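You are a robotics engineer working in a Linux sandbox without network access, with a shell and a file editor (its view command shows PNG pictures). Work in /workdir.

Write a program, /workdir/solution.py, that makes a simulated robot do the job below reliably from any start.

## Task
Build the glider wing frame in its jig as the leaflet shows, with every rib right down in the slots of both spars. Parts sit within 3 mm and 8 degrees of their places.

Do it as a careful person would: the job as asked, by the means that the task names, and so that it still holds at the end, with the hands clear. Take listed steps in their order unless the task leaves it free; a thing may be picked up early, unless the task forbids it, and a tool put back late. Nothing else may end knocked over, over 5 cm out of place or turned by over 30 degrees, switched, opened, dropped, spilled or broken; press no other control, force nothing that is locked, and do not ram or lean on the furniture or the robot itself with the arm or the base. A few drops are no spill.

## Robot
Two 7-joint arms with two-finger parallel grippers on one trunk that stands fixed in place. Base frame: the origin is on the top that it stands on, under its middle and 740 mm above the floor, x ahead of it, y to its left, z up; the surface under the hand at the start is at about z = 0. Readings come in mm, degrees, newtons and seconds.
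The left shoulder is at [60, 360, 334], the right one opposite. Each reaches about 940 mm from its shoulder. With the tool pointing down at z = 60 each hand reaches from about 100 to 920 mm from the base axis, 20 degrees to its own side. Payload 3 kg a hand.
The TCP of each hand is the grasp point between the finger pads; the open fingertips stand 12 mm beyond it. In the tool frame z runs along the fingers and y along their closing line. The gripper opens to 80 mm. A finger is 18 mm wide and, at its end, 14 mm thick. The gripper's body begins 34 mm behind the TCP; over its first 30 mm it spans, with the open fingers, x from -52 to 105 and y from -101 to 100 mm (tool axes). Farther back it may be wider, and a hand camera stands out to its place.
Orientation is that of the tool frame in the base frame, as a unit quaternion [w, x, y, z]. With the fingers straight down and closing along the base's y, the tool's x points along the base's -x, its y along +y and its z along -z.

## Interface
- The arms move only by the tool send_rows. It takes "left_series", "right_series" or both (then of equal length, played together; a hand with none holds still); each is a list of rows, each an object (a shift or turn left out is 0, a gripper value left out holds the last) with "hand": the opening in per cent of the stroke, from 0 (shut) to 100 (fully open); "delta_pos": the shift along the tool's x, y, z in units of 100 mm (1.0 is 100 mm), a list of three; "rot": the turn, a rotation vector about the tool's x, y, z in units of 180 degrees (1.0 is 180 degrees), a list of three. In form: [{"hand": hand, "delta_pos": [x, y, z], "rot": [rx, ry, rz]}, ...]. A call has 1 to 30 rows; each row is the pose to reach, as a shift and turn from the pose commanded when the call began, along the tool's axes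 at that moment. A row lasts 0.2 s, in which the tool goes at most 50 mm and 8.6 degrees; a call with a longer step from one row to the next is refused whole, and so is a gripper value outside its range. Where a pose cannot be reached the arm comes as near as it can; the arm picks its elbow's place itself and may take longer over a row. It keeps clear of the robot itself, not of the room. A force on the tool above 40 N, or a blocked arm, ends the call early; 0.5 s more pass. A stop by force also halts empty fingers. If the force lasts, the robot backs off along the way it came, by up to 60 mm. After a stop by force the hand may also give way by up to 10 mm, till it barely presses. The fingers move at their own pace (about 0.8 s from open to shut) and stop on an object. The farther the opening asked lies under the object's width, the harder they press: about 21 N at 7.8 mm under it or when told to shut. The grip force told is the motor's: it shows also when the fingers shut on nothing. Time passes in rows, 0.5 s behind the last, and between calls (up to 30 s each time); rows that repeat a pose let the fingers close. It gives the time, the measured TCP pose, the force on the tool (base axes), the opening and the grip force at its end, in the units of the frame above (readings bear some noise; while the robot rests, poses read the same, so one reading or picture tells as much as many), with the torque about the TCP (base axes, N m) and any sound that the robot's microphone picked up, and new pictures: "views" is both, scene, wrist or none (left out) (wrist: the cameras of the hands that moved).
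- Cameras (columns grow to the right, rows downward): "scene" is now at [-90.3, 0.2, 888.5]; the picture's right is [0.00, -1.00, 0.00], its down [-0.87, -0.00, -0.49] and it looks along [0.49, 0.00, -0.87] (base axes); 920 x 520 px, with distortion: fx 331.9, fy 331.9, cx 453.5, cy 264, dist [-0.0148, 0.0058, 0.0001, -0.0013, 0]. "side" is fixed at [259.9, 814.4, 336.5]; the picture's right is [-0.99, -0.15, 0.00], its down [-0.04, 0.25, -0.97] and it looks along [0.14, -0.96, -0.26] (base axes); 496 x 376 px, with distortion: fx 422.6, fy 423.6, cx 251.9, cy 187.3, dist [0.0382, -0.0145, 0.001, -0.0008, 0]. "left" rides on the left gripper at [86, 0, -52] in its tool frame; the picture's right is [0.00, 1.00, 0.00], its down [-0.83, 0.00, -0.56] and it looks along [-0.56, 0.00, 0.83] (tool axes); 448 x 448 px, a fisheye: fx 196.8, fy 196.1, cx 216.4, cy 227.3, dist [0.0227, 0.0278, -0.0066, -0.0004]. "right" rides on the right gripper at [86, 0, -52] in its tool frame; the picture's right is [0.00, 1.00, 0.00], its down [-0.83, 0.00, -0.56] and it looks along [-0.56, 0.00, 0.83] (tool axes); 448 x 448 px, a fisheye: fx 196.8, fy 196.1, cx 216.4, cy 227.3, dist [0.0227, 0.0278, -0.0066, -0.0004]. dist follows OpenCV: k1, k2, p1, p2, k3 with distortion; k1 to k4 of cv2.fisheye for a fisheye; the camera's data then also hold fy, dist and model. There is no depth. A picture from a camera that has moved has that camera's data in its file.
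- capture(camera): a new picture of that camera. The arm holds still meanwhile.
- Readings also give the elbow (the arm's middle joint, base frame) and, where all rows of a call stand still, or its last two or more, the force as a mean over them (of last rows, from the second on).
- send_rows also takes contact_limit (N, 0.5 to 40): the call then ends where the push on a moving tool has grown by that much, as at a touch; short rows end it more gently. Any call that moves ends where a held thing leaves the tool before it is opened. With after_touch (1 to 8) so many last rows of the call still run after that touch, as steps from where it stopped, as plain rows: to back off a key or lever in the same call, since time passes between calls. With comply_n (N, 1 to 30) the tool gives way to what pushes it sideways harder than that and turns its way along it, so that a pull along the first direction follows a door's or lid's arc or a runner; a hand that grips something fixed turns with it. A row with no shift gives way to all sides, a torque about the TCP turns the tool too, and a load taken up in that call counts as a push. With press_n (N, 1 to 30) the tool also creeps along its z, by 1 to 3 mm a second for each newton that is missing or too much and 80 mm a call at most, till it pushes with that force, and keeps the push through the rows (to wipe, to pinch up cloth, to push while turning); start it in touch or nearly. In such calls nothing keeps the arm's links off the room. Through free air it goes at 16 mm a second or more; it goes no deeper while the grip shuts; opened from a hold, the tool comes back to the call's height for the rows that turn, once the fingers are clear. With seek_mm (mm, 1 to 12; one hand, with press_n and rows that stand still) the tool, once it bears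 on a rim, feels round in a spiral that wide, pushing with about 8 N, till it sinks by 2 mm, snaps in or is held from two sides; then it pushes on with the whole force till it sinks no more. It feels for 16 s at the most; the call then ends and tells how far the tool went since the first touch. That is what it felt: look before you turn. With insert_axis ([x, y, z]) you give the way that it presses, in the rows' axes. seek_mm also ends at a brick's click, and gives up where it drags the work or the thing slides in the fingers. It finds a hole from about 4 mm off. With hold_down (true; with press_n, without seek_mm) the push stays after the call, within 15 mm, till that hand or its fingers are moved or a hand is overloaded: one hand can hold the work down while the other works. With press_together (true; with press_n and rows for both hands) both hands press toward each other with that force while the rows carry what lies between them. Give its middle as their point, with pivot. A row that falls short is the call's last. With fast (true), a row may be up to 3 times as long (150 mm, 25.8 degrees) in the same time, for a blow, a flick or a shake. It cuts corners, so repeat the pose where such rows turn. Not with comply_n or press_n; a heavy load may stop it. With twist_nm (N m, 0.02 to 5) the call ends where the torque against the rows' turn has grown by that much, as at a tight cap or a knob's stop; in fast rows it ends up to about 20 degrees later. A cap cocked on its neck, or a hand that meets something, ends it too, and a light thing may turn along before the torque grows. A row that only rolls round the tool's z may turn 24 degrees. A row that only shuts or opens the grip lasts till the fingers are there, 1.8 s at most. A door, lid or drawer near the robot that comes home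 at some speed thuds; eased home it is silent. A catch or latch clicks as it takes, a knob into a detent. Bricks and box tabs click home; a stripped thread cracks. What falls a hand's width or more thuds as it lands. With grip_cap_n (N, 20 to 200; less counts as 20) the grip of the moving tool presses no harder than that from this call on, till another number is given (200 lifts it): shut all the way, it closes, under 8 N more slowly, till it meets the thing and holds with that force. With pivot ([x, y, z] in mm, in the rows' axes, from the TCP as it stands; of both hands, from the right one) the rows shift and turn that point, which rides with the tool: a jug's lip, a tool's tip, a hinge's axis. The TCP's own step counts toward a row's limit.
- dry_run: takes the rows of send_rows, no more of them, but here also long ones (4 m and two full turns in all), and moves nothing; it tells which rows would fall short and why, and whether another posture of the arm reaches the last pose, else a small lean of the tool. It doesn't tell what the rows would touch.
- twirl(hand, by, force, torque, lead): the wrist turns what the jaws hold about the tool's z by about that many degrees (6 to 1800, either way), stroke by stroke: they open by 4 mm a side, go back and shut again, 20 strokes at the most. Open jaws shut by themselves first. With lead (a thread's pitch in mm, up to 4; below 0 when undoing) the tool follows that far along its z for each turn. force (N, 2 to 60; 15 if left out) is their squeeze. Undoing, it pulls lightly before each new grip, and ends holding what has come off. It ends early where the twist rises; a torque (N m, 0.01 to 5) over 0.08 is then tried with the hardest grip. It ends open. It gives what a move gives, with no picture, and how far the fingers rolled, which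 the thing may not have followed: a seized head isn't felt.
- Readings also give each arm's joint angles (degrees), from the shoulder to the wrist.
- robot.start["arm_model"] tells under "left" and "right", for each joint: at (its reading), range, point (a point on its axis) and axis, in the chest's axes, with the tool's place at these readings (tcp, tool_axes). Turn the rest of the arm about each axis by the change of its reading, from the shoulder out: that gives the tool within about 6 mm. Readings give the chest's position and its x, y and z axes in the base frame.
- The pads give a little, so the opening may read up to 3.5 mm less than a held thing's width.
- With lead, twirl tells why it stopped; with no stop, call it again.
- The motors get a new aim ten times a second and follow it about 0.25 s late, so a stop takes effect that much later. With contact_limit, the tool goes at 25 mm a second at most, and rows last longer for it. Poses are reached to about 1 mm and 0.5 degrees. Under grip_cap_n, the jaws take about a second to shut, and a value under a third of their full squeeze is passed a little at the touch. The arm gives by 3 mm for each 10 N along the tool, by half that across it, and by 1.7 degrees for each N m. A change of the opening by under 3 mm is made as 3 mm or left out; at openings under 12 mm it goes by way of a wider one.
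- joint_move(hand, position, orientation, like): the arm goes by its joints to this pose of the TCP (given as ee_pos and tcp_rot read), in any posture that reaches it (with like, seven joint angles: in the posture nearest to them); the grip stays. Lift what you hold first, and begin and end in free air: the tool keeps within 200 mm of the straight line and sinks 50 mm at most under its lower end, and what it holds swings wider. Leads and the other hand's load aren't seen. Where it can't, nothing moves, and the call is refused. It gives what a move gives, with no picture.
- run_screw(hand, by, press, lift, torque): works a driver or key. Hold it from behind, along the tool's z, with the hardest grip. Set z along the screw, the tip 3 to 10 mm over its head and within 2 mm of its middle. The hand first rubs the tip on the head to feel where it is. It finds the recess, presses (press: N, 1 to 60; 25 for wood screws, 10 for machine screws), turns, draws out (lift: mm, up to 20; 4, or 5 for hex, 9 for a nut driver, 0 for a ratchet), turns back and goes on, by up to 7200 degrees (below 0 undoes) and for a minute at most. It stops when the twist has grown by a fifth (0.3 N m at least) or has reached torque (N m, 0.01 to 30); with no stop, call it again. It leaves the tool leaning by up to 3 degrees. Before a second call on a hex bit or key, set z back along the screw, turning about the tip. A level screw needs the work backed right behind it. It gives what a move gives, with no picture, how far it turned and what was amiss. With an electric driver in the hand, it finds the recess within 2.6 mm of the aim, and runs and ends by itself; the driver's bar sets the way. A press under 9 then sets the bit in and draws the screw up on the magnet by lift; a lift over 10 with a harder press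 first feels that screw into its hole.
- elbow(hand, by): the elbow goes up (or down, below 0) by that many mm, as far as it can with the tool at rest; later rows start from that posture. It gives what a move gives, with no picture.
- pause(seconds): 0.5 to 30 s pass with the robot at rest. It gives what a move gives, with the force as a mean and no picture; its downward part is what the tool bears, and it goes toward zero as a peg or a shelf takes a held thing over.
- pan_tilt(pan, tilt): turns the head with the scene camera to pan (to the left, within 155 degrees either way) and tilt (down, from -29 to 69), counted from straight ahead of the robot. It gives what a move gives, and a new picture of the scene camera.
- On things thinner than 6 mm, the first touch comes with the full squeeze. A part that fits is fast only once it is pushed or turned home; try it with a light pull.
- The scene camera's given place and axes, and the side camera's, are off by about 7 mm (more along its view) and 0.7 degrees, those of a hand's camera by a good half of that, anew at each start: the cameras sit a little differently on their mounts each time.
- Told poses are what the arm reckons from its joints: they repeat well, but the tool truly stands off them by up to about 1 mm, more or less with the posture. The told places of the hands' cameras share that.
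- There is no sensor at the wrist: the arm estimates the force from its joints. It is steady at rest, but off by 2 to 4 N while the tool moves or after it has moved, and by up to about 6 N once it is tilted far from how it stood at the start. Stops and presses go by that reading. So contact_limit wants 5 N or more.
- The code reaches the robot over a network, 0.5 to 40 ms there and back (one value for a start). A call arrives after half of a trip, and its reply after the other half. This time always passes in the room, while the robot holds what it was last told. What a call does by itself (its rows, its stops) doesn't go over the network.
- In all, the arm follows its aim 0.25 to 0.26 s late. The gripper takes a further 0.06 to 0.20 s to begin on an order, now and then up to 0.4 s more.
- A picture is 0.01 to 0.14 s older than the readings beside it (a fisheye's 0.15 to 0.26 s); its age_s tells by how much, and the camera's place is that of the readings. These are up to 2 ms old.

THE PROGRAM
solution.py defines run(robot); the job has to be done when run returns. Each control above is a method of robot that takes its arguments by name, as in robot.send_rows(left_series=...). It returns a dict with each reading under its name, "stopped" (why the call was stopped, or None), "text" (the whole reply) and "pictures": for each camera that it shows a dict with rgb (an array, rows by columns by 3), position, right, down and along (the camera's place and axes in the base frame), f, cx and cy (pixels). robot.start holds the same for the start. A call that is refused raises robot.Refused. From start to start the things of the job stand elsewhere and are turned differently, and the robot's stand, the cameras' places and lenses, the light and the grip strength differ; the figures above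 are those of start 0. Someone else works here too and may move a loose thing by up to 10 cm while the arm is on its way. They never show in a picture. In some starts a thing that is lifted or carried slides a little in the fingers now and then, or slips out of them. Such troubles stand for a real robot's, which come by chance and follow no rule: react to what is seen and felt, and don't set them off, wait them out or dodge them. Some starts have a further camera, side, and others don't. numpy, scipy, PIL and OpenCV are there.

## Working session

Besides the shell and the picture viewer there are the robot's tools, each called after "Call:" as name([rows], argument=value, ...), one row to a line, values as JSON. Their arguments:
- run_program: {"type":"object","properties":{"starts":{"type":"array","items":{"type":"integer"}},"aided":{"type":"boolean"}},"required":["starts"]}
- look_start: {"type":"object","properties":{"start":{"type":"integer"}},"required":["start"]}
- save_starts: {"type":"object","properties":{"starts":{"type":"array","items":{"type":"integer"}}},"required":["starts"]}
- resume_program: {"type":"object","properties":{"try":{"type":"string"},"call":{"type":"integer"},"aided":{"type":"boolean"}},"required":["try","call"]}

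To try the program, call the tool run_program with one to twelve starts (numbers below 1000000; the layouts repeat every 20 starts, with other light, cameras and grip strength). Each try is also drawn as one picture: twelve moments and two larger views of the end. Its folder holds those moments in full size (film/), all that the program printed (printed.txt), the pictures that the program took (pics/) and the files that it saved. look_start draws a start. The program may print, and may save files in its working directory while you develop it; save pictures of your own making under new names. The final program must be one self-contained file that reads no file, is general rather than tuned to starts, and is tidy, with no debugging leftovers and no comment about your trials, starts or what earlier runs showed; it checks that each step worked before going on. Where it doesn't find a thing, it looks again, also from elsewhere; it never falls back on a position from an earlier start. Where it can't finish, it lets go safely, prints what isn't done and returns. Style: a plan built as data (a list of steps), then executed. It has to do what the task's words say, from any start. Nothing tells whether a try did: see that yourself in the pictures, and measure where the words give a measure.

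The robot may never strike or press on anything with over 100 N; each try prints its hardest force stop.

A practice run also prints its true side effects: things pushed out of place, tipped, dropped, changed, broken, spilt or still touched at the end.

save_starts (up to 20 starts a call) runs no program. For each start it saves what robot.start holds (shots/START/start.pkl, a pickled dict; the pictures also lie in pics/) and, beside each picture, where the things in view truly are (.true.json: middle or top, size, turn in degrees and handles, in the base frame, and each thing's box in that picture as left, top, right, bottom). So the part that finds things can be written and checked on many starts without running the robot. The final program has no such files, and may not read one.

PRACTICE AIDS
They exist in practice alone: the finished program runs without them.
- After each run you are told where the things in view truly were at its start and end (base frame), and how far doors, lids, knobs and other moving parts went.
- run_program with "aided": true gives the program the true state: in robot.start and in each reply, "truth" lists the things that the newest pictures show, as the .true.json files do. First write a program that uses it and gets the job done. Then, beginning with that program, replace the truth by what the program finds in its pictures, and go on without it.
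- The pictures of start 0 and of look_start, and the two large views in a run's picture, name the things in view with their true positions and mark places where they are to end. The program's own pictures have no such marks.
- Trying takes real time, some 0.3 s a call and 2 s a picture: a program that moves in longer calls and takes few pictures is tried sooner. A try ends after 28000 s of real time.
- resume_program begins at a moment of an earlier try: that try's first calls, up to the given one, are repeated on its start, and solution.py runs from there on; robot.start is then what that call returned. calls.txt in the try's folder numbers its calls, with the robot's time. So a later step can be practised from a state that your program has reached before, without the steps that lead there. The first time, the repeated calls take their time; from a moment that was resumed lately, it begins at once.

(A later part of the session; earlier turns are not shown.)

```bash
cd /workdir && ls -la . dev runs && cat dev/core.py
```

```text
.:
total 7840
drwxr-xr-x  7 agent agent    4096 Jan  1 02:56 .
drwxr-xr-x 22 root  root     4096 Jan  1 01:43 ..
-rw-r--r--  1 agent agent 3938622 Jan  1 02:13 all.png
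drwxr-xr-x  2 agent agent    4096 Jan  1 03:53 dev
drwxr-xr-x  2 agent agent    4096 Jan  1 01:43 pics
drwxr-xr-x 30 agent agent    4096 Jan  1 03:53 runs
drwxr-xr-x 22 agent agent    4096 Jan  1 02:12 shots
-rw-r--r--  1 agent agent   25182 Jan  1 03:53 solution.py
drwxr-xr-x  3 agent agent    4096 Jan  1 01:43 start0
-rw-r--r--  1 agent agent  962417 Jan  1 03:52 z.png
-rw-r--r--  1 agent agent 3060327 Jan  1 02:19 z2.png

dev:
total 84
drwxr-xr-x 2 agent agent  4096 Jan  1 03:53 .
drwxr-xr-x 7 agent agent  4096 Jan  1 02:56 ..
-rw-r--r-- 1 agent agent  6497 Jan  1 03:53 base.py
-rw-r--r-- 1 agent agent  3194 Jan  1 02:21 cal0.py
-rw-r--r-- 1 agent agent 11637 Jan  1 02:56 core.py
-rw-r--r-- 1 agent agent  1529 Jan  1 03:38 e20.py
-rw-r--r-- 1 agent agent  2441 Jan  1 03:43 e24.py
-rw-r--r-- 1 agent agent   196 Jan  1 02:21 he0L.pkl
-rw-r--r-- 1 agent agent   196 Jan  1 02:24 he0left.pkl
-rw-r--r-- 1 agent agent   196 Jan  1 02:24 he0right.pkl
-rw-r--r-- 1 agent agent  4898 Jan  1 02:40 lib0.py
-rw-r--r-- 1 agent agent  2150 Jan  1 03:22 lib1.py
-rw-r--r-- 1 agent agent  1304 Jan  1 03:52 prof.py
-rw-r--r-- 1 agent agent  1490 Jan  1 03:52 prof2.py
-rw-r--r-- 1 agent agent  1655 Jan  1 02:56 t1.py
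-rw-r--r-- 1 agent agent  2089 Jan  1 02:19 viz.py
-rw-r--r-- 1 agent agent  1655 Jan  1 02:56 vz.py

runs:
total 120
drwxr-xr-x 30 agent agent 4096 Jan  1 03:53 .
drwxr-xr-x  7 agent agent 4096 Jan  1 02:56 ..
drwxr-xr-x  3 agent agent 4096 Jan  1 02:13 002_start1
drwxr-xr-x  4 agent agent 4096 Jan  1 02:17 003_start0
drwxr-xr-x  4 agent agent 4096 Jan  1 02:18 004_start0
drwxr-xr-x  4 agent agent 4096 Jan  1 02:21 005_start0
drwxr-xr-x  4 agent agent 4096 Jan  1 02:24 006_start0
drwxr-xr-x  4 agent agent 4096 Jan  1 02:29 007_start0
drwxr-xr-x  4 agent agent 4096 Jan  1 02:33 008_start0
drwxr-xr-x  4 agent agent 4096 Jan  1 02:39 009_start0
drwxr-xr-x  4 agent agent 4096 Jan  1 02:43 010_start0
drwxr-xr-x  4 agent agent 4096 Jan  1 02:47 011_start0
drwxr-xr-x  4 agent agent 4096 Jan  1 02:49 012_start0
drwxr-xr-x  4 agent agent 4096 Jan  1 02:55 013_start0
drwxr-xr-x  3 agent agent 4096 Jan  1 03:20 014_start0
drwxr-xr-x  4 agent agent 4096 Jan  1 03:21 015_start0
drwxr-xr-x  4 agent agent 4096 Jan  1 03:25 016_start0
drwxr-xr-x  4 agent agent 4096 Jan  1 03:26 017_start0
drwxr-xr-x  4 agent agent 4096 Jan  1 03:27 018_start0
drwxr-xr-x  4 agent agent 4096 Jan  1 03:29 019_start0
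drwxr-xr-x  4 agent agent 4096 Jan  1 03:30 020_start0
drwxr-xr-x  3 agent agent 4096 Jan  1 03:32 021_start0
drwxr-xr-x  4 agent agent 4096 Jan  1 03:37 022_start0
drwxr-xr-x  4 agent agent 4096 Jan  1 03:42 023_start0
drwxr-xr-x  4 agent agent 4096 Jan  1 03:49 024_start0
drwxr-xr-x  4 agent agent 4096 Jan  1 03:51 025_start0
drwxr-xr-x  4 agent agent 4096 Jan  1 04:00 026_start0
drwxr-xr-x  4 agent agent 4096 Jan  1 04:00 026_start1
drwxr-xr-x  4 agent agent 4096 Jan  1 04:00 026_start2
drwxr-xr-x  4 agent agent 4096 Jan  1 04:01 026_start3
import cv2
import numpy as np
from scipy.spatial.transform import Rotation

X, Y, Z = np.eye(3)


def turn(axis, degrees):
    return Rotation.from_rotvec(np.radians(degrees) * np.asarray(axis, float)).as_matrix()


def unit(v):
    return v / (np.linalg.norm(v, axis=-1, keepdims=True) + 1e-12)


class Pose:
    """A rigid motion: first the turn R, then the shift p."""

    def __init__(self, p=(0, 0, 0), R=np.eye(3)):
        self.p, self.R = np.array(p, float), np.array(R, float)

    def __call__(self, points):
        return np.asarray(points, float) @ self.R.T + self.p

    def __mul__(self, other):
        return Pose(self(other.p), self.R @ other.R)

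    def inv(self):
        return Pose(-self.R.T @ self.p, self.R.T)

    def shifted(self, by):
        return Pose(self.p + by, self.R)

    def nudged(self, step):
        """Moved along and about its own axes: three shifts (mm), three turns (degrees)."""
        return self * Pose(step[:3], Rotation.from_rotvec(np.radians(step[3:6])).as_matrix())

    def to(self, other):
        """The step for nudged() that leads to the other pose."""
        d = self.inv() * other
        return np.r_[d.p, np.degrees(Rotation.from_matrix(d.R).as_rotvec())]

    @property
    def yaw(self):
        return float(np.degrees(np.arctan2(self.R[1, 0], self.R[0, 0])))


class View:
    """A picture with its lens and the camera's pose (axes: right, down, along)."""

    def __init__(self, picture, pose=None):
        self.pose = pose or Pose(picture['position'], np.c_[picture['right'], picture['down'], picture['along']])
        self.focal = np.array([picture['f'], picture.get('fy', picture['f'])])
        self.centre = np.array([picture['cx'], picture['cy']])
        self.dist = np.asarray(picture['dist'], float)
        self.fisheye = picture.get('model') == 'fisheye'
        self.rgb = np.asarray(picture['rgb'], np.float32)
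        self.smooth = cv2.GaussianBlur(self.rgb, (0, 0), 0.7)
        self.hand = None

    def project(self, points):
        x, y, z = np.moveaxis(self.pose.inv()(points), -1, 0)
        k = self.dist
        if self.fisheye:
            r = np.hypot(x, y) + 1e-9
            t = np.minimum(np.arctan2(r, z), 1.6)
            s = t * (1 + t**2 * (k[0] + t**2 * (k[1] + t**2 * (k[2] + t**2 * k[3])))) / r
            u, v = x * s, y * s
        else:
            z = np.maximum(z, 1.0)
            x, y = x / z, y / z
            r2 = x * x + y * y
            s = 1 + r2 * (k[0] + r2 * (k[1] + r2 * k[4]))
            u = x * s + 2 * k[2] * x * y + k[3] * (r2 + 2 * x * x)
            v = y * s + k[2] * (r2 + 2 * y * y) + 2 * k[3] * x * y
        return np.stack([u, v], -1) * self.focal + self.centre

    def inside(self, pixels):
        h, w = self.rgb.shape[:2]
        ok = (pixels > 3).all(-1) & (pixels < (w - 4, h - 4)).all(-1)
        return ok & (np.linalg.norm(pixels - self.centre, axis=-1) < 1.1 * self.focal[0]) if self.fisheye else ok

    def read(self, pixels, image=None):
        """The image's values at these pixels, in the pixels' shape."""
        image = self.smooth if image is None else image
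        flat = pixels.reshape(-1, 2).astype(np.float32)
        grid = np.resize(flat, (len(flat) // 1024 + 1, 1024, 2))
        values = cv2.remap(image, grid, None, cv2.INTER_LINEAR, borderMode=cv2.BORDER_REPLICATE)
        return values.reshape(grid.shape[0] * 1024, -1)[:len(flat)].reshape(pixels.shape[:-1] + image.shape[2:])


class Prism:
    """An outline in the x-z plane (counter-clockwise), drawn out along y from y0 to y1."""

    def __init__(self, outline, y0, y1):
        self.outline, self.y0, self.y1 = np.array(outline, float), y0, y1
        self.low = self.outline.min(0) - 1
        self.mask = np.zeros((np.ceil((self.outline.max(0) + 1 - self.low) * 4).astype(int))[::-1], np.uint8)
        cv2.fillPoly(self.mask, [np.round((self.outline - self.low) * 64).astype(np.int32)], 1, shift=4)
        self.mask = cv2.erode(self.mask, np.ones((3, 3), np.uint8))

    def blocks(self, start, end):
        """Which of the sight lines from the points start to the point end pass through it."""
        low = np.array([self.low[0] + 1, self.y0 + 0.2, self.low[1] + 1])
        high = np.array([self.outline[:, 0].max(), self.y1 - 0.2, self.outline[:, 1].max()])
        way = end - start
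        way = np.where(np.abs(way) < 1e-6, 1e-6, way)
        a, b = (low - start) / way, (high - start) / way
        enter, leave = np.minimum(a, b).max(1).clip(0), np.maximum(a, b).min(1).clip(None, 1)
        hit = enter < leave
        if hit.any():
            t = enter[hit, None] + (leave - enter)[hit, None] * np.linspace(0, 1, 24)
            cell = np.round(((start[hit, None] + way[hit, None] * t[..., None])[..., ::2] - self.low) * 4).astype(int)
            hit[hit] = self.mask[cell[..., 1], cell[..., 0]].any(1)
        return hit

    def edges(self, spacing):
        """Points on the edges, each with the edge's direction and the normals of its two faces."""
        corners = np.insert(self.outline, 1, 0, axis=1)
        sides = np.roll(corners, -1, 0) - corners
        normals = np.cross(Y, unit(sides))
        rows = []
        for corner, side, normal, before in zip(corners, sides, normals, np.roll(normals, 1, 0)):
            n = int(round(np.linalg.norm(side) / spacing))
            for t in (np.arange(n) + 0.5) / max(n, 1):
                rows += [(corner + t * side + y * Y, unit(side), normal, s * Y) for y, s in ((self.y0, -1), (self.y1, 1))]
            n = max(3, int(round((self.y1 - self.y0) / spacing)))
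            rows += [(corner + y * Y, Y, normal, before) for y in np.linspace(self.y0, self.y1, n + 2)[1:-1]]
        return np.array(rows)


def box(x0, x1, y0, y1, z0, z1):
    return Prism([(x0, z0), (x1, z0), (x1, z1), (x0, z1)], y0, y1)


class Shape:
    def __init__(self, *prisms, spacing=2.5):
        self.prisms = prisms
        self.points, self.along, self.face_a, self.face_b = np.concatenate([p.edges(spacing) for p in prisms]).transpose(1, 0, 2)


def hidden(points, eye, bodies):
    """Which points are hidden from the eye by the bodies, a list of (shape, pose)."""
    out = np.zeros(len(points), bool)
    for shape, pose in bodies:
        back = pose.inv()
        for prism in shape.prisms:
            out |= prism.blocks(back(points), back(eye))
    return out


def seen_edges(shape, pose, view, others):
    """Indices of the edge points that the view shows, and which of them lie on the silhouette."""
    sight = unit(pose.inv()(view.pose.p) - shape.points)
    a, b = (sight * shape.face_a).sum(1), (sight * shape.face_b).sum(1)
    rim = (a > 0) != (b > 0)
    crease = (np.minimum(a, b) > 0.2) & ((shape.face_a * shape.face_b).sum(1) < 0.6)
    across = np.abs((sight * shape.along).sum(1)) < 0.97
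    index = np.flatnonzero((rim | crease) & across & view.inside(view.project(pose(shape.points))))
    covers = [(shape, pose)] + list(others) + ([view.hand] if view.hand else [])
    index = index[~hidden(pose(shape.points[index] + 0.4 * sight[index]), view.pose.p, covers)]
    return index, rim[index]


def image_normals(view, points, along):
    pixels = view.project(points)
    tangent = unit(view.project(points + 0.2 * along) - pixels)
    return pixels, np.stack([-tangent[..., 1], tangent[..., 0]], -1)


def find_edges(view, pixels, normals, reach):
    """Offset (px) and strength of the best colour edge along each normal."""
    steps = np.arange(-reach - 1.0, reach + 1.01, 0.5)
    line = view.read(pixels[:, None] + normals[:, None] * steps[:, None])
    slope = np.linalg.norm(line[:, 2:] - line[:, :-2], axis=2)
    mid = slope[:, 1:-1]
    peak = (mid >= slope[:, :-2]) & (mid >= slope[:, 2:])
    best = (peak * np.sqrt(mid) * np.exp(-0.5 * (steps[2:-2] / reach) ** 2)).argmax(1)
    rows = np.arange(len(pixels))
    left, top, right = (slope[rows, best + i] for i in range(3))
    offset = steps[2 + best] + 0.25 * ((left - right) / (left - 2 * top + right - 1e-6)).clip(-1, 1)
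    return offset, top * peak[rows, best]


def refine(shape, pose, views, others, freedom, reaches=(3, 2, 2, 1.5, 1.5)):
    """Fits the shape's edges to the views. freedom: how far each of the six steps may be off.

    Returns the pose and the share of the silhouette that lies on edges of the pictures.
    """
    first, freedom = pose, np.maximum(np.asarray(freedom, float), 1e-3)
    share = 0.0
    for reach in reaches:
        slopes, offsets, strengths, rims = [], [], [], []
        for view in views:
            index, rim = seen_edges(shape, pose, view, others)
            points = shape.points[index]
            pixels, normals = image_normals(view, pose(points), shape.along[index] @ pose.R.T)
            offset, strength = find_edges(view, pixels, normals, reach)
            slopes.append(np.stack([((view.project(pose.nudged(0.01 * e)(points)) - pixels) * normals).sum(1) / 0.01 for e in np.eye(6)], 1))
            offsets.append(offset), strengths.append(strength), rims.append(rim)
        slope, offset, strength, rim = map(np.concatenate, (slopes, offsets, strengths, rims))
        if rim.sum() < 12:
            return pose, 0.0
        step, drift = np.zeros(6), first.to(pose)
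        for _ in range(4):
            miss = offset - slope @ step
            weight = ((strength - 2) / 8).clip(0, 1) / (1 + (miss / (0.25 * reach)) ** 2) ** 2
            step = np.linalg.solve((slope.T * weight) @ slope + np.diag(freedom**-2), (slope.T * weight) @ offset - drift / freedom**2)
        pose = pose.nudged(step)
        share = float(((np.abs(miss) < 0.8) & (strength > 3))[rim].mean())
    return pose, share


def slot(at, width, mouth, floor, lead=1.2):
    """Outline of a slot with a chamfered mouth, as met when going round the part."""
    s = np.sign(floor - mouth)
    return [(at - s * (width / 2 + lead), mouth), (at - s * width / 2, mouth + 2 * s), (at - s * width / 2, floor),
            (at + s * width / 2, floor), (at + s * width / 2, mouth + 2 * s), (at + s * (width / 2 + lead), mouth)]


STATIONS = (-150, -90, -30, 30, 90, 150)
SPAR_PITCH, TUBE_AT, TUBE_SEAT = 62.0, 22.0, 19.0


def spar_shape(height):
    slots = [p for at in STATIONS[::-1] for p in slot(at, 6.4, height, height / 2)]
    return Shape(Prism([(-170, 0), (170, 0), (170, height)] + slots + [(-170, height)], -2.5, 2.5))


def rib_shape(chord, height, upper=None, lower=None):
    """Origin: on the flat underside, at the main spar's notch."""
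    s = np.array([0, .004, .012, .025, .05, .08, .12, .17, .23, .3, .37, .45, .55, .65, .75, .85, .93, 1])
    t = (0.2969 * s**0.5 - 0.126 * s - 0.3516 * s**2 + 0.2843 * s**3 - 0.1015 * s**4) / 0.1
    x = (s - 0.3) * chord
    top = np.where(s < 0.3, 0.3 + 0.7 * np.sqrt(np.abs(1 - (1 - s / 0.3) ** 2)), 0.03 + 0.97 * t) * height
    under = [(a, 0.3 * height * (1 - np.sqrt(1 - (1 - b / 0.17) ** 2))) for a, b in zip(x, s) if 0 < b < 0.18]
    notch = slot(TUBE_AT, 8.6, float(np.interp(TUBE_AT, x, top)), TUBE_SEAT, 0.8)
    back = [(a, b) for a, b in zip(x, top) if a > TUBE_AT + 7][::-1]
    front = [(a, b) for a, b in zip(x, top) if a < TUBE_AT - 7][::-1]
    return Shape(Prism(under + slot(0, 5.4, 0, 10) + slot(SPAR_PITCH, 5.4, 0, 7) + [(x[-1], 0)] + back + notch + front, -3, 3))


def hand_shape(gap):
    """Palm and fingers in the tool frame, a little generous."""
    fingers = [box(-11, 11, *sorted((s * (gap / 2 - 0.3), s * (gap / 2 + 17))), -10, 13.5) for s in (-1, 1)]
    roots = [box(-12, 12, *sorted((s * (gap / 2 + 1), s * (gap / 2 + 28))), -36, -9) for s in (-1, 1)]
    return Shape(box(-30, 26, -104, 104, -110, -31), *fingers, *roots, spacing=100)
```

```bash
cd /workdir && cat dev/lib0.py dev/lib1.py dev/base.py
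```

```text
import numpy as np, cv2, pickle
from scipy.spatial.transform import Rotation as Rot

DOWN = np.array([[-1., 0, 0], [0, 1, 0], [0, 0, -1]])
def rot(axis, deg):
    return Rot.from_euler(axis, deg, degrees=True).as_matrix()
def quat_R(q):
    return Rot.from_quat([q[1], q[2], q[3], q[0]]).as_matrix()

def project(cam, P):
    P = np.asarray(P, float)
    d = P - np.asarray(cam['position'])
    x, y, z = d @ np.asarray(cam['right']), d @ np.asarray(cam['down']), d @ np.asarray(cam['along'])
    k = cam['dist']
    if cam['model'] == 'fisheye':
        r = np.hypot(x, y) + 1e-9
        t = np.arctan2(r, z); t2 = t * t
        s = t * (1 + t2 * (k[0] + t2 * (k[1] + t2 * (k[2] + t2 * k[3])))) / r
        u, v = x * s, y * s
    else:
        x, y = x / z, y / z
        r2 = x * x + y * y
        s = 1 + r2 * (k[0] + r2 * (k[1] + r2 * k[4]))
        u = x * s + 2 * k[2] * x * y + k[3] * (r2 + 2 * x * x)
        v = y * s + k[2] * (r2 + 2 * y * y) + 2 * k[3] * x * y
    return np.stack([cam['cx'] + cam['f'] * u, cam['cy'] + cam['fy'] * v], -1)

def ray(cam, uv):
    uv = np.asarray(uv, float)
    u, v = (uv[..., 0] - cam['cx']) / cam['f'], (uv[..., 1] - cam['cy']) / cam['fy']
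    k = cam['dist']
    if cam['model'] == 'fisheye':
        r = np.hypot(u, v) + 1e-12; t = r.copy()
        for _ in range(12):
            t2 = t * t
            t = r / (1 + t2 * (k[0] + t2 * (k[1] + t2 * (k[2] + t2 * k[3]))))
        x, y, z = u / r * np.sin(t), v / r * np.sin(t), np.cos(t)
    else:
        x, y = u.copy(), v.copy()
        for _ in range(12):
            r2 = x * x + y * y
            s = 1 + r2 * (k[0] + r2 * (k[1] + r2 * k[4]))
            x, y = (u - 2 * k[2] * x * y - k[3] * (r2 + 2 * x * x)) / s, (v - k[2] * (r2 + 2 * y * y) - 2 * k[3] * x * y) / s
        z = np.ones_like(x)
    d = x[..., None] * np.asarray(cam['right']) + y[..., None] * np.asarray(cam['down']) + z[..., None] * np.asarray(cam['along'])
    return d / np.linalg.norm(d, axis=-1, keepdims=True)

def hit(cam, uv, axis, val):
    d = ray(cam, uv); p = np.asarray(cam['position'])
    return p + d * ((val - p[axis]) / d[..., axis])[..., None]

def ortho(cam, o, eu, ev, w, h, s):
    u, v = np.meshgrid(np.arange(int(w * s)) / s, np.arange(int(h * s)) / s)
    P = np.asarray(o, float) + u[..., None] * np.asarray(eu, float) + v[..., None] * np.asarray(ev, float)
    m = project(cam, P).astype(np.float32)
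    return cv2.remap(cam['rgb'], m[..., 0], m[..., 1], cv2.INTER_CUBIC)

def tri(obs):
    A = np.zeros((3, 3)); b = np.zeros(3)
    for cam, uv in obs:
        d = ray(cam, np.array(uv, float)); M = np.eye(3) - np.outer(d, d)
        A += M; b += M @ np.asarray(cam['position'])
    return np.linalg.solve(A, b)

class Arm:
    def __init__(s, robot, side):
        s.robot, s.side = robot, side
        s.read(robot.start); s.p, s.R = s.mp.copy(), s.mR.copy()
    def read(s, r):
        s.mp = np.array(r[s.side + '_ee_pos'], float); s.mR = quat_R(r[s.side + '_tcp_rot'])
        s.force = np.array(r[s.side + '_force']); s.gap = r[s.side + '_finger_gap']; s.last = r
    def move(s, p=None, R=None, hand=None, step=40., ang=8., hold=0, verbose=True, **kw):
        p = s.p if p is None else np.array(p, float); R = s.R if R is None else R
        while True:
            d = s.R.T @ (p - s.p); rv = Rot.from_matrix(s.R.T @ R).as_rotvec()
            n = max(1, int(np.ceil(max(np.linalg.norm(d) / step, np.degrees(np.linalg.norm(rv)) / ang))))
            fr = [(i + 1) / n for i in range(n)] + [1.] * hold
            part = fr[:30]
            rows = [dict(delta_pos=list(d * f / 100), rot=list(rv * f / np.pi), **({} if hand is None else {'hand': hand / 0.8})) for f in part]
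            r = s.robot.send_rows(**{s.side + '_series': rows}, **kw)
            s.read(r)
            s.p = s.p + s.R @ d * part[-1]; s.R = s.R @ Rot.from_rotvec(rv * part[-1]).as_matrix()
            if verbose:
                print(s.side, 't', r['t'], 'cmd', s.p.round(1), 'err', (s.mp - s.p).round(2), np.degrees(Rot.from_matrix(s.mR @ s.R.T).as_rotvec()).round(2), 'F', s.force, 'gap', s.gap, r['stopped'] or '')
            if r['stopped']:
                s.p, s.R = s.mp.copy(), s.mR.copy()
                return r
            if len(fr) <= 30:
                if 'contact_limit' not in kw and np.linalg.norm(d) > 1.5 and np.linalg.norm(s.mp - s.p) < 2.5: s.p = s.p + 0.4 * (s.mp - s.p)
                return r
    def snap(s):
        e0 = s.mp - s.p
        s.read(s.robot.pause(seconds=0.6))
        r = s.robot.capture(camera=s.side)
        r['pictures'][s.side]['errs'] = (e0, s.mp - s.p)
        c = r['pictures'][s.side]; c['tcp'] = s.mp.copy(); c['R'] = s.mR.copy()
        return c
    def cam_to(s, c, R, **kw):
        return s.move(np.array(c, float) - R @ np.array([86., 0, -52]), R, **kw)

def ori(yaw, pitch=0, roll=0):
    return rot('z', yaw) @ rot('y', pitch) @ rot('x', roll) @ DOWN

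np.set_printoptions(suppress=True, precision=2, linewidth=170)
HE = {'left': [-0.103, -2.614, 3.12, 0.113, 0.183, -0.151], 'right': [0.122, 2.717, -4.443, -0.216, 0.252, -0.032]}
OFF = dict(left=[.13,1.1,.72],right=[-1.95,.8,-.2])
MS,RS=spar_shape(20),spar_shape(14); RIB={'o':rib_shape(200,31),'w':rib_shape(180,29),'b':rib_shape(160,27)}
def V(A):
    c = A.snap(); v = View(c); v.pose = v.pose.nudged(np.array(HE[A.side])).shifted(-np.array(OFF[A.side]))
    v.hand = (hand_shape(A.gap), Pose(c['tcp'], c['R'])); return v, c
def fit(A, items, free):
    v, c = V(A); out = []
    for i in range(len(items)):
        po, sh = refine(*items[i], [v], items[:i] + items[i+1:], free[i]); out.append((po, sh)); items[i] = (items[i][0], po)
    return out, c
def rv(R): return np.degrees(Rotation.from_matrix(R).as_rotvec())
class Ex:
    def __init__(s, robot, side, home): s.robot, s.A, s.home = robot, Arm(robot, side), np.array(home, float)
    def mv(s, *a, **k): return s.A.move(*a, verbose=False, **k)
    def go(s, o, n=1, hold=0, quiet=False, **kw):
        A = s.A; p = s.home + o; d = A.R.T @ (p - A.p)
        rows = [dict(delta_pos=list(d * (i + 1) / n / 100)) for i in range(n)] + [dict(delta_pos=list(d / 100))] * hold
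        r = s.robot.send_rows(**{A.side + '_series': rows}, **kw); A.read(r); A.p = A.mp.copy() if r['stopped'] else p
        if not quiet: print('cmd', np.array(o, float), 'is', A.mp - s.home, 'F', A.force, 'T', r[A.side + '_wrist_torque'], (r['stopped'] or '')[:20])
    def pick(s, x, y, z=31):
        g = np.array([x, y, z], float); A = s.A
        s.mv(g + [0, 0, 70], ori(0), hand=20); s.mv(g + [0, 0, 22]); s.mv(g, step=11, hold=1)
        s.mv(hand=0, hold=3); s.grip = A.mp - [335, y, 8]; s.mv(g + [0, 0, 50], step=15); print('grip', s.grip)
    def truth(s, tag, near):
        T = s.robot.capture(camera='scene').get('truth')
        if T is None: return
        t = min([t for t in T if t['name'] == 'wing rib'], key=lambda t: np.linalg.norm(np.array(t['centre']) - near))
        print(tag, t['centre'], t['yaw'], t['tilt'], t['foot_top_z'], [(t['centre'], t['tilt']) for t in T if 'spar' in t['name']])

class Spy:
    """logs changes of the truth"""
    def __init__(s, robot):
        s.r, s.start, s.known, s.tag, s.held, s.n = robot, robot.start, [], '', None, 0; s.see(robot.start)
    def see(s, r):
        T = r.get('truth') or []
        for t in T:
            c = np.array(t['centre'])
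            same = [k for k in s.known if k['name'] == t['name'] and sorted(k['size']) == sorted(t['size'])]
            if not same or (t['name'] == 'wing rib' and s.n == 0) or (t['name'] not in ('wing rib',) and s.n == 0): s.known.append(dict(t)); continue
            k = min(same, key=lambda k: np.linalg.norm(c - k['centre']))
            if k is not s.held and 'motor' not in t['name'] and (np.linalg.norm(c - k['centre']) > 4 or abs(t['tilt'] - k['tilt']) > 8): print('   !! moved', s.tag, t['name'], k['centre'], k['yaw'], '->', t['centre'], t['yaw'], t['tilt'])
            k.update(t)
        s.n += 1
    def __getattr__(s, name):
        def f(**kw):
            r = getattr(s.r, name)(**kw); s.see(r)
            extra = [l for l in r['text'].split('\n') if any(w in l for w in ('leant', 'short', 'sound', 'thud', 'heard', 'left the', 'slid', 'slip', 'click'))]
            if extra or r['stopped']: print('   ##', s.tag, r['stopped'], extra)
            return r
        return f

def run(robot):
    robot = S = Spy(robot)
    EL, ER = Ex(robot, 'left', (0, 0, 0)), Ex(robot, 'right', (0, 0, 0))
    find = lambda name, near=None: min([k for k in S.known if k['name'] == name], key=lambda k: 0 if near is None else np.linalg.norm(np.array(k['centre']) - near))
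    Y0 = find('main spar')['centre'][1]
    def park(E): E.mv([520, Y0 + (340 if E is EL else -340), 260], ori(0))
    def rel(E, k, tag):
        A = E.A; print('   ', tag, 'rel', (np.array(k['centre']) - A.mp).round(0), k['yaw'], k['tilt'], 'gap', A.gap)
    def push(E, h, goal, limit, step=3, rows=2, wig=None):
        A = E.A; out = []; fix = np.zeros(2); z0 = 99; tries = 0
        for _ in range(16):
            fix = (fix - 0.5 * (A.mp - E.home)[:2]).clip(-1, 1)
            E.go([fix[0], fix[1], h], rows, quiet=True); z = A.mp[2] - E.home[2]; out.append('%.1f/%.0f' % (z, A.force[2]))
            if z < goal + .7: break
            if wig and A.force[2] > 15 and z0 - z < 1 and tries < 3:
                tries += 1; a = .6 + .6 * tries
                for o in ([a, 0], [-a, 0], [0, 0]) if z < 15 else ([0, a], [0, -a], [0, 0]):
                    E.go([fix[0] + o[0], fix[1] + o[1], h], 2, quiet=True); z = A.mp[2] - E.home[2]; out.append('(%.1f)' % z)
                    if z < z0 - 2: break
                if z < goal + .7: break
            elif A.force[2] > limit: break
            z0 = z; h -= min(step, max(1.2, z - goal)) if A.force[2] < 17 or not wig else 1
        print('   push', ' '.join(out))
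    for E in (EL, ER): E.mv(E.A.p + [-100, 0, 20]); park(E)
    robot.pan_tilt(pan=-5, tilt=62)
    E = EL; A = E.A; E.mv([420, Y0 + 250, 260]); E.mv([400, Y0, 150], ori(-90), hand=20)
    def long(name, h, tilt, X, seat, up):
        S.tag = name; k = find(name); c = np.array(k['centre']); yaw = (k['yaw'] + 180) % 180 - 180
        R = rot('y', -tilt) @ ori(yaw); ax = -R[:, 2]
        g = c - [0, 0, h / 2] + ax * up + [0, 0, 2.5 * np.sin(np.radians(tilt))]
        E.mv(g + ax * 60, R, hand=22); E.mv(g + ax * 20); E.mv(g, step=10, hold=1); E.mv(hand=0, hold=3); S.held = k; rel(E, k, name + ' gripped')
        E.mv(A.p + ax * 15, step=5); E.mv(A.p + ax * 30, step=15); rel(E, k, 'lifted')
        E.mv([X, Y0, seat + up + 40], ori(-90), step=30); E.home = np.array([X, Y0, seat + up]); E.go([0, 0, 14], 3, quiet=True); rel(E, k, 'above')
        push(E, 10, -3, 12, rows=3)
        E.mv(A.mp + [0, 0, .5]); E.mv(hand=15, hold=2); E.mv(A.p + [0, 0, 60], hand=20); S.held = None; print(name, k['centre'], k['yaw'], k['tilt'])
    long('rear spar', 14, 8, 317, 9, 14); long('main spar', 20, 22, 255, 9, 20)
    E.mv([400, Y0 + 200, 130], ori(0))
    for E, y, Yt, H, Hr in ((EL, 300, -30, 31, 23.2), (ER, -345, 30, 31, 23.2), (EL, 255, -90, 29, 20.3), (ER, -255, 90, 29, 20.3), (EL, 345, -150, 27, 17.3), (ER, -300, 150, 27, 17.3)):
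        A = E.A; S.tag = f'rib {y}'; k = find('wing rib', [370, Y0 + y, 23]); pre = 3.5
        g = np.array([335, Y0 + y, 38.])
        E.mv(g + [40, 0, 70], ori(0, 14), hand=20); E.mv(g + [0, 0, 22]); E.mv(g, step=11, hold=1)
        E.mv(hand=0, hold=3); S.held = k; rel(E, k, S.tag + ' gripped'); grip = A.mp - [335, Y0 + y, 8]; grip[1] = 0; E.mv(g + [10, 0, 50], step=15); rel(E, k, 'lifted')
        E.home = np.array([255 + (.6 if E is EL else 0), Y0 + Yt, 9]) + rot('y', -pre) @ grip
        E.mv([g[0], Y0 + Yt / 2, g[2] + 50], step=30); E.mv(E.home + [0, 0, 50], ori(0, 14 - pre), step=30)
        E.go([0, 0, 24], 3, quiet=True); rel(E, k, 'above')
        push(E, 18, 5.5, 24, wig=True)
        E.mv(A.mp + [0, 0, .5]); E.mv(hand=14, hold=2); E.mv(A.p + [0, 0, 20], ori(0, 10)); E.mv(hand=0, hold=2)
        for x, top, start, goal in ((64, Hr, 9, 2.5), (-3, H + 1.2, 4, -4), (64, Hr, 2, -4)):
            E.home = np.array([255 + x, Y0 + Yt, 9 + top + 11.8])
            E.mv([E.home[0], E.home[1], A.p[2]]); E.go([0, 0, start + 3], 3, quiet=True)
            push(E, start, goal, 20, rows=4)
            E.mv([E.home[0], E.home[1], 9 + H + 12 + 12])
        S.held = None; print(S.tag, k['centre'], k['yaw'], k['tilt'], k['foot_top_z'])
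        E.mv([375, Y0 + Yt / 2, 110]); E.mv([400, Y0 + np.sign(y) * 300, 120]); park(E)
    E = EL; A = E.A; E.mv([420, Y0 + 250, 260]); E.mv([400, Y0, 150], ori(-90), hand=20)
    long('carbon tube', 8, 0, 277, 28, 14)
    E.mv([400, Y0 + 250, 200]); park(E)
    E = ER; A = E.A; S.tag = 'saddle'; k = find('servo saddle'); lf = find('leaflet')
    E.mv([500, Y0 - 320, 200], hand=40)
    c = np.array(k['centre']); yaw = (k['yaw'] + 90) % 180 - 90
    if c[0] > 520 and lf['centre'][1] - 210 - c[1] < 125: print('saddle near leaflet'); return
    E.mv([c[0], c[1], 120], ori(yaw)); c = np.array(k['centre']); yaw = (k['yaw'] + 90) % 180 - 90
    E.mv([c[0], c[1], 70], ori(yaw)); E.mv([c[0], c[1], 34], step=10); E.mv(hand=0, hold=3); S.held = k; rel(E, k, 'saddle gripped')
    E.mv(A.p + [0, 0, 60], step=15); E.mv([440, Y0 - 300, 100]); E.mv([317, Y0, 90], ori(90)); E.home = np.array([317, Y0, 43.]); E.go([0, 0, 30], 2, quiet=True); rel(E, k, 'above')
    push(E, 24, -4, 20, rows=3); E.mv(A.mp + [0, 0, .5]); E.mv(hand=25, hold=2); E.mv(A.p + [0, 0, 80]); print('saddle', k['centre'], k['yaw'], k['tilt'])
```

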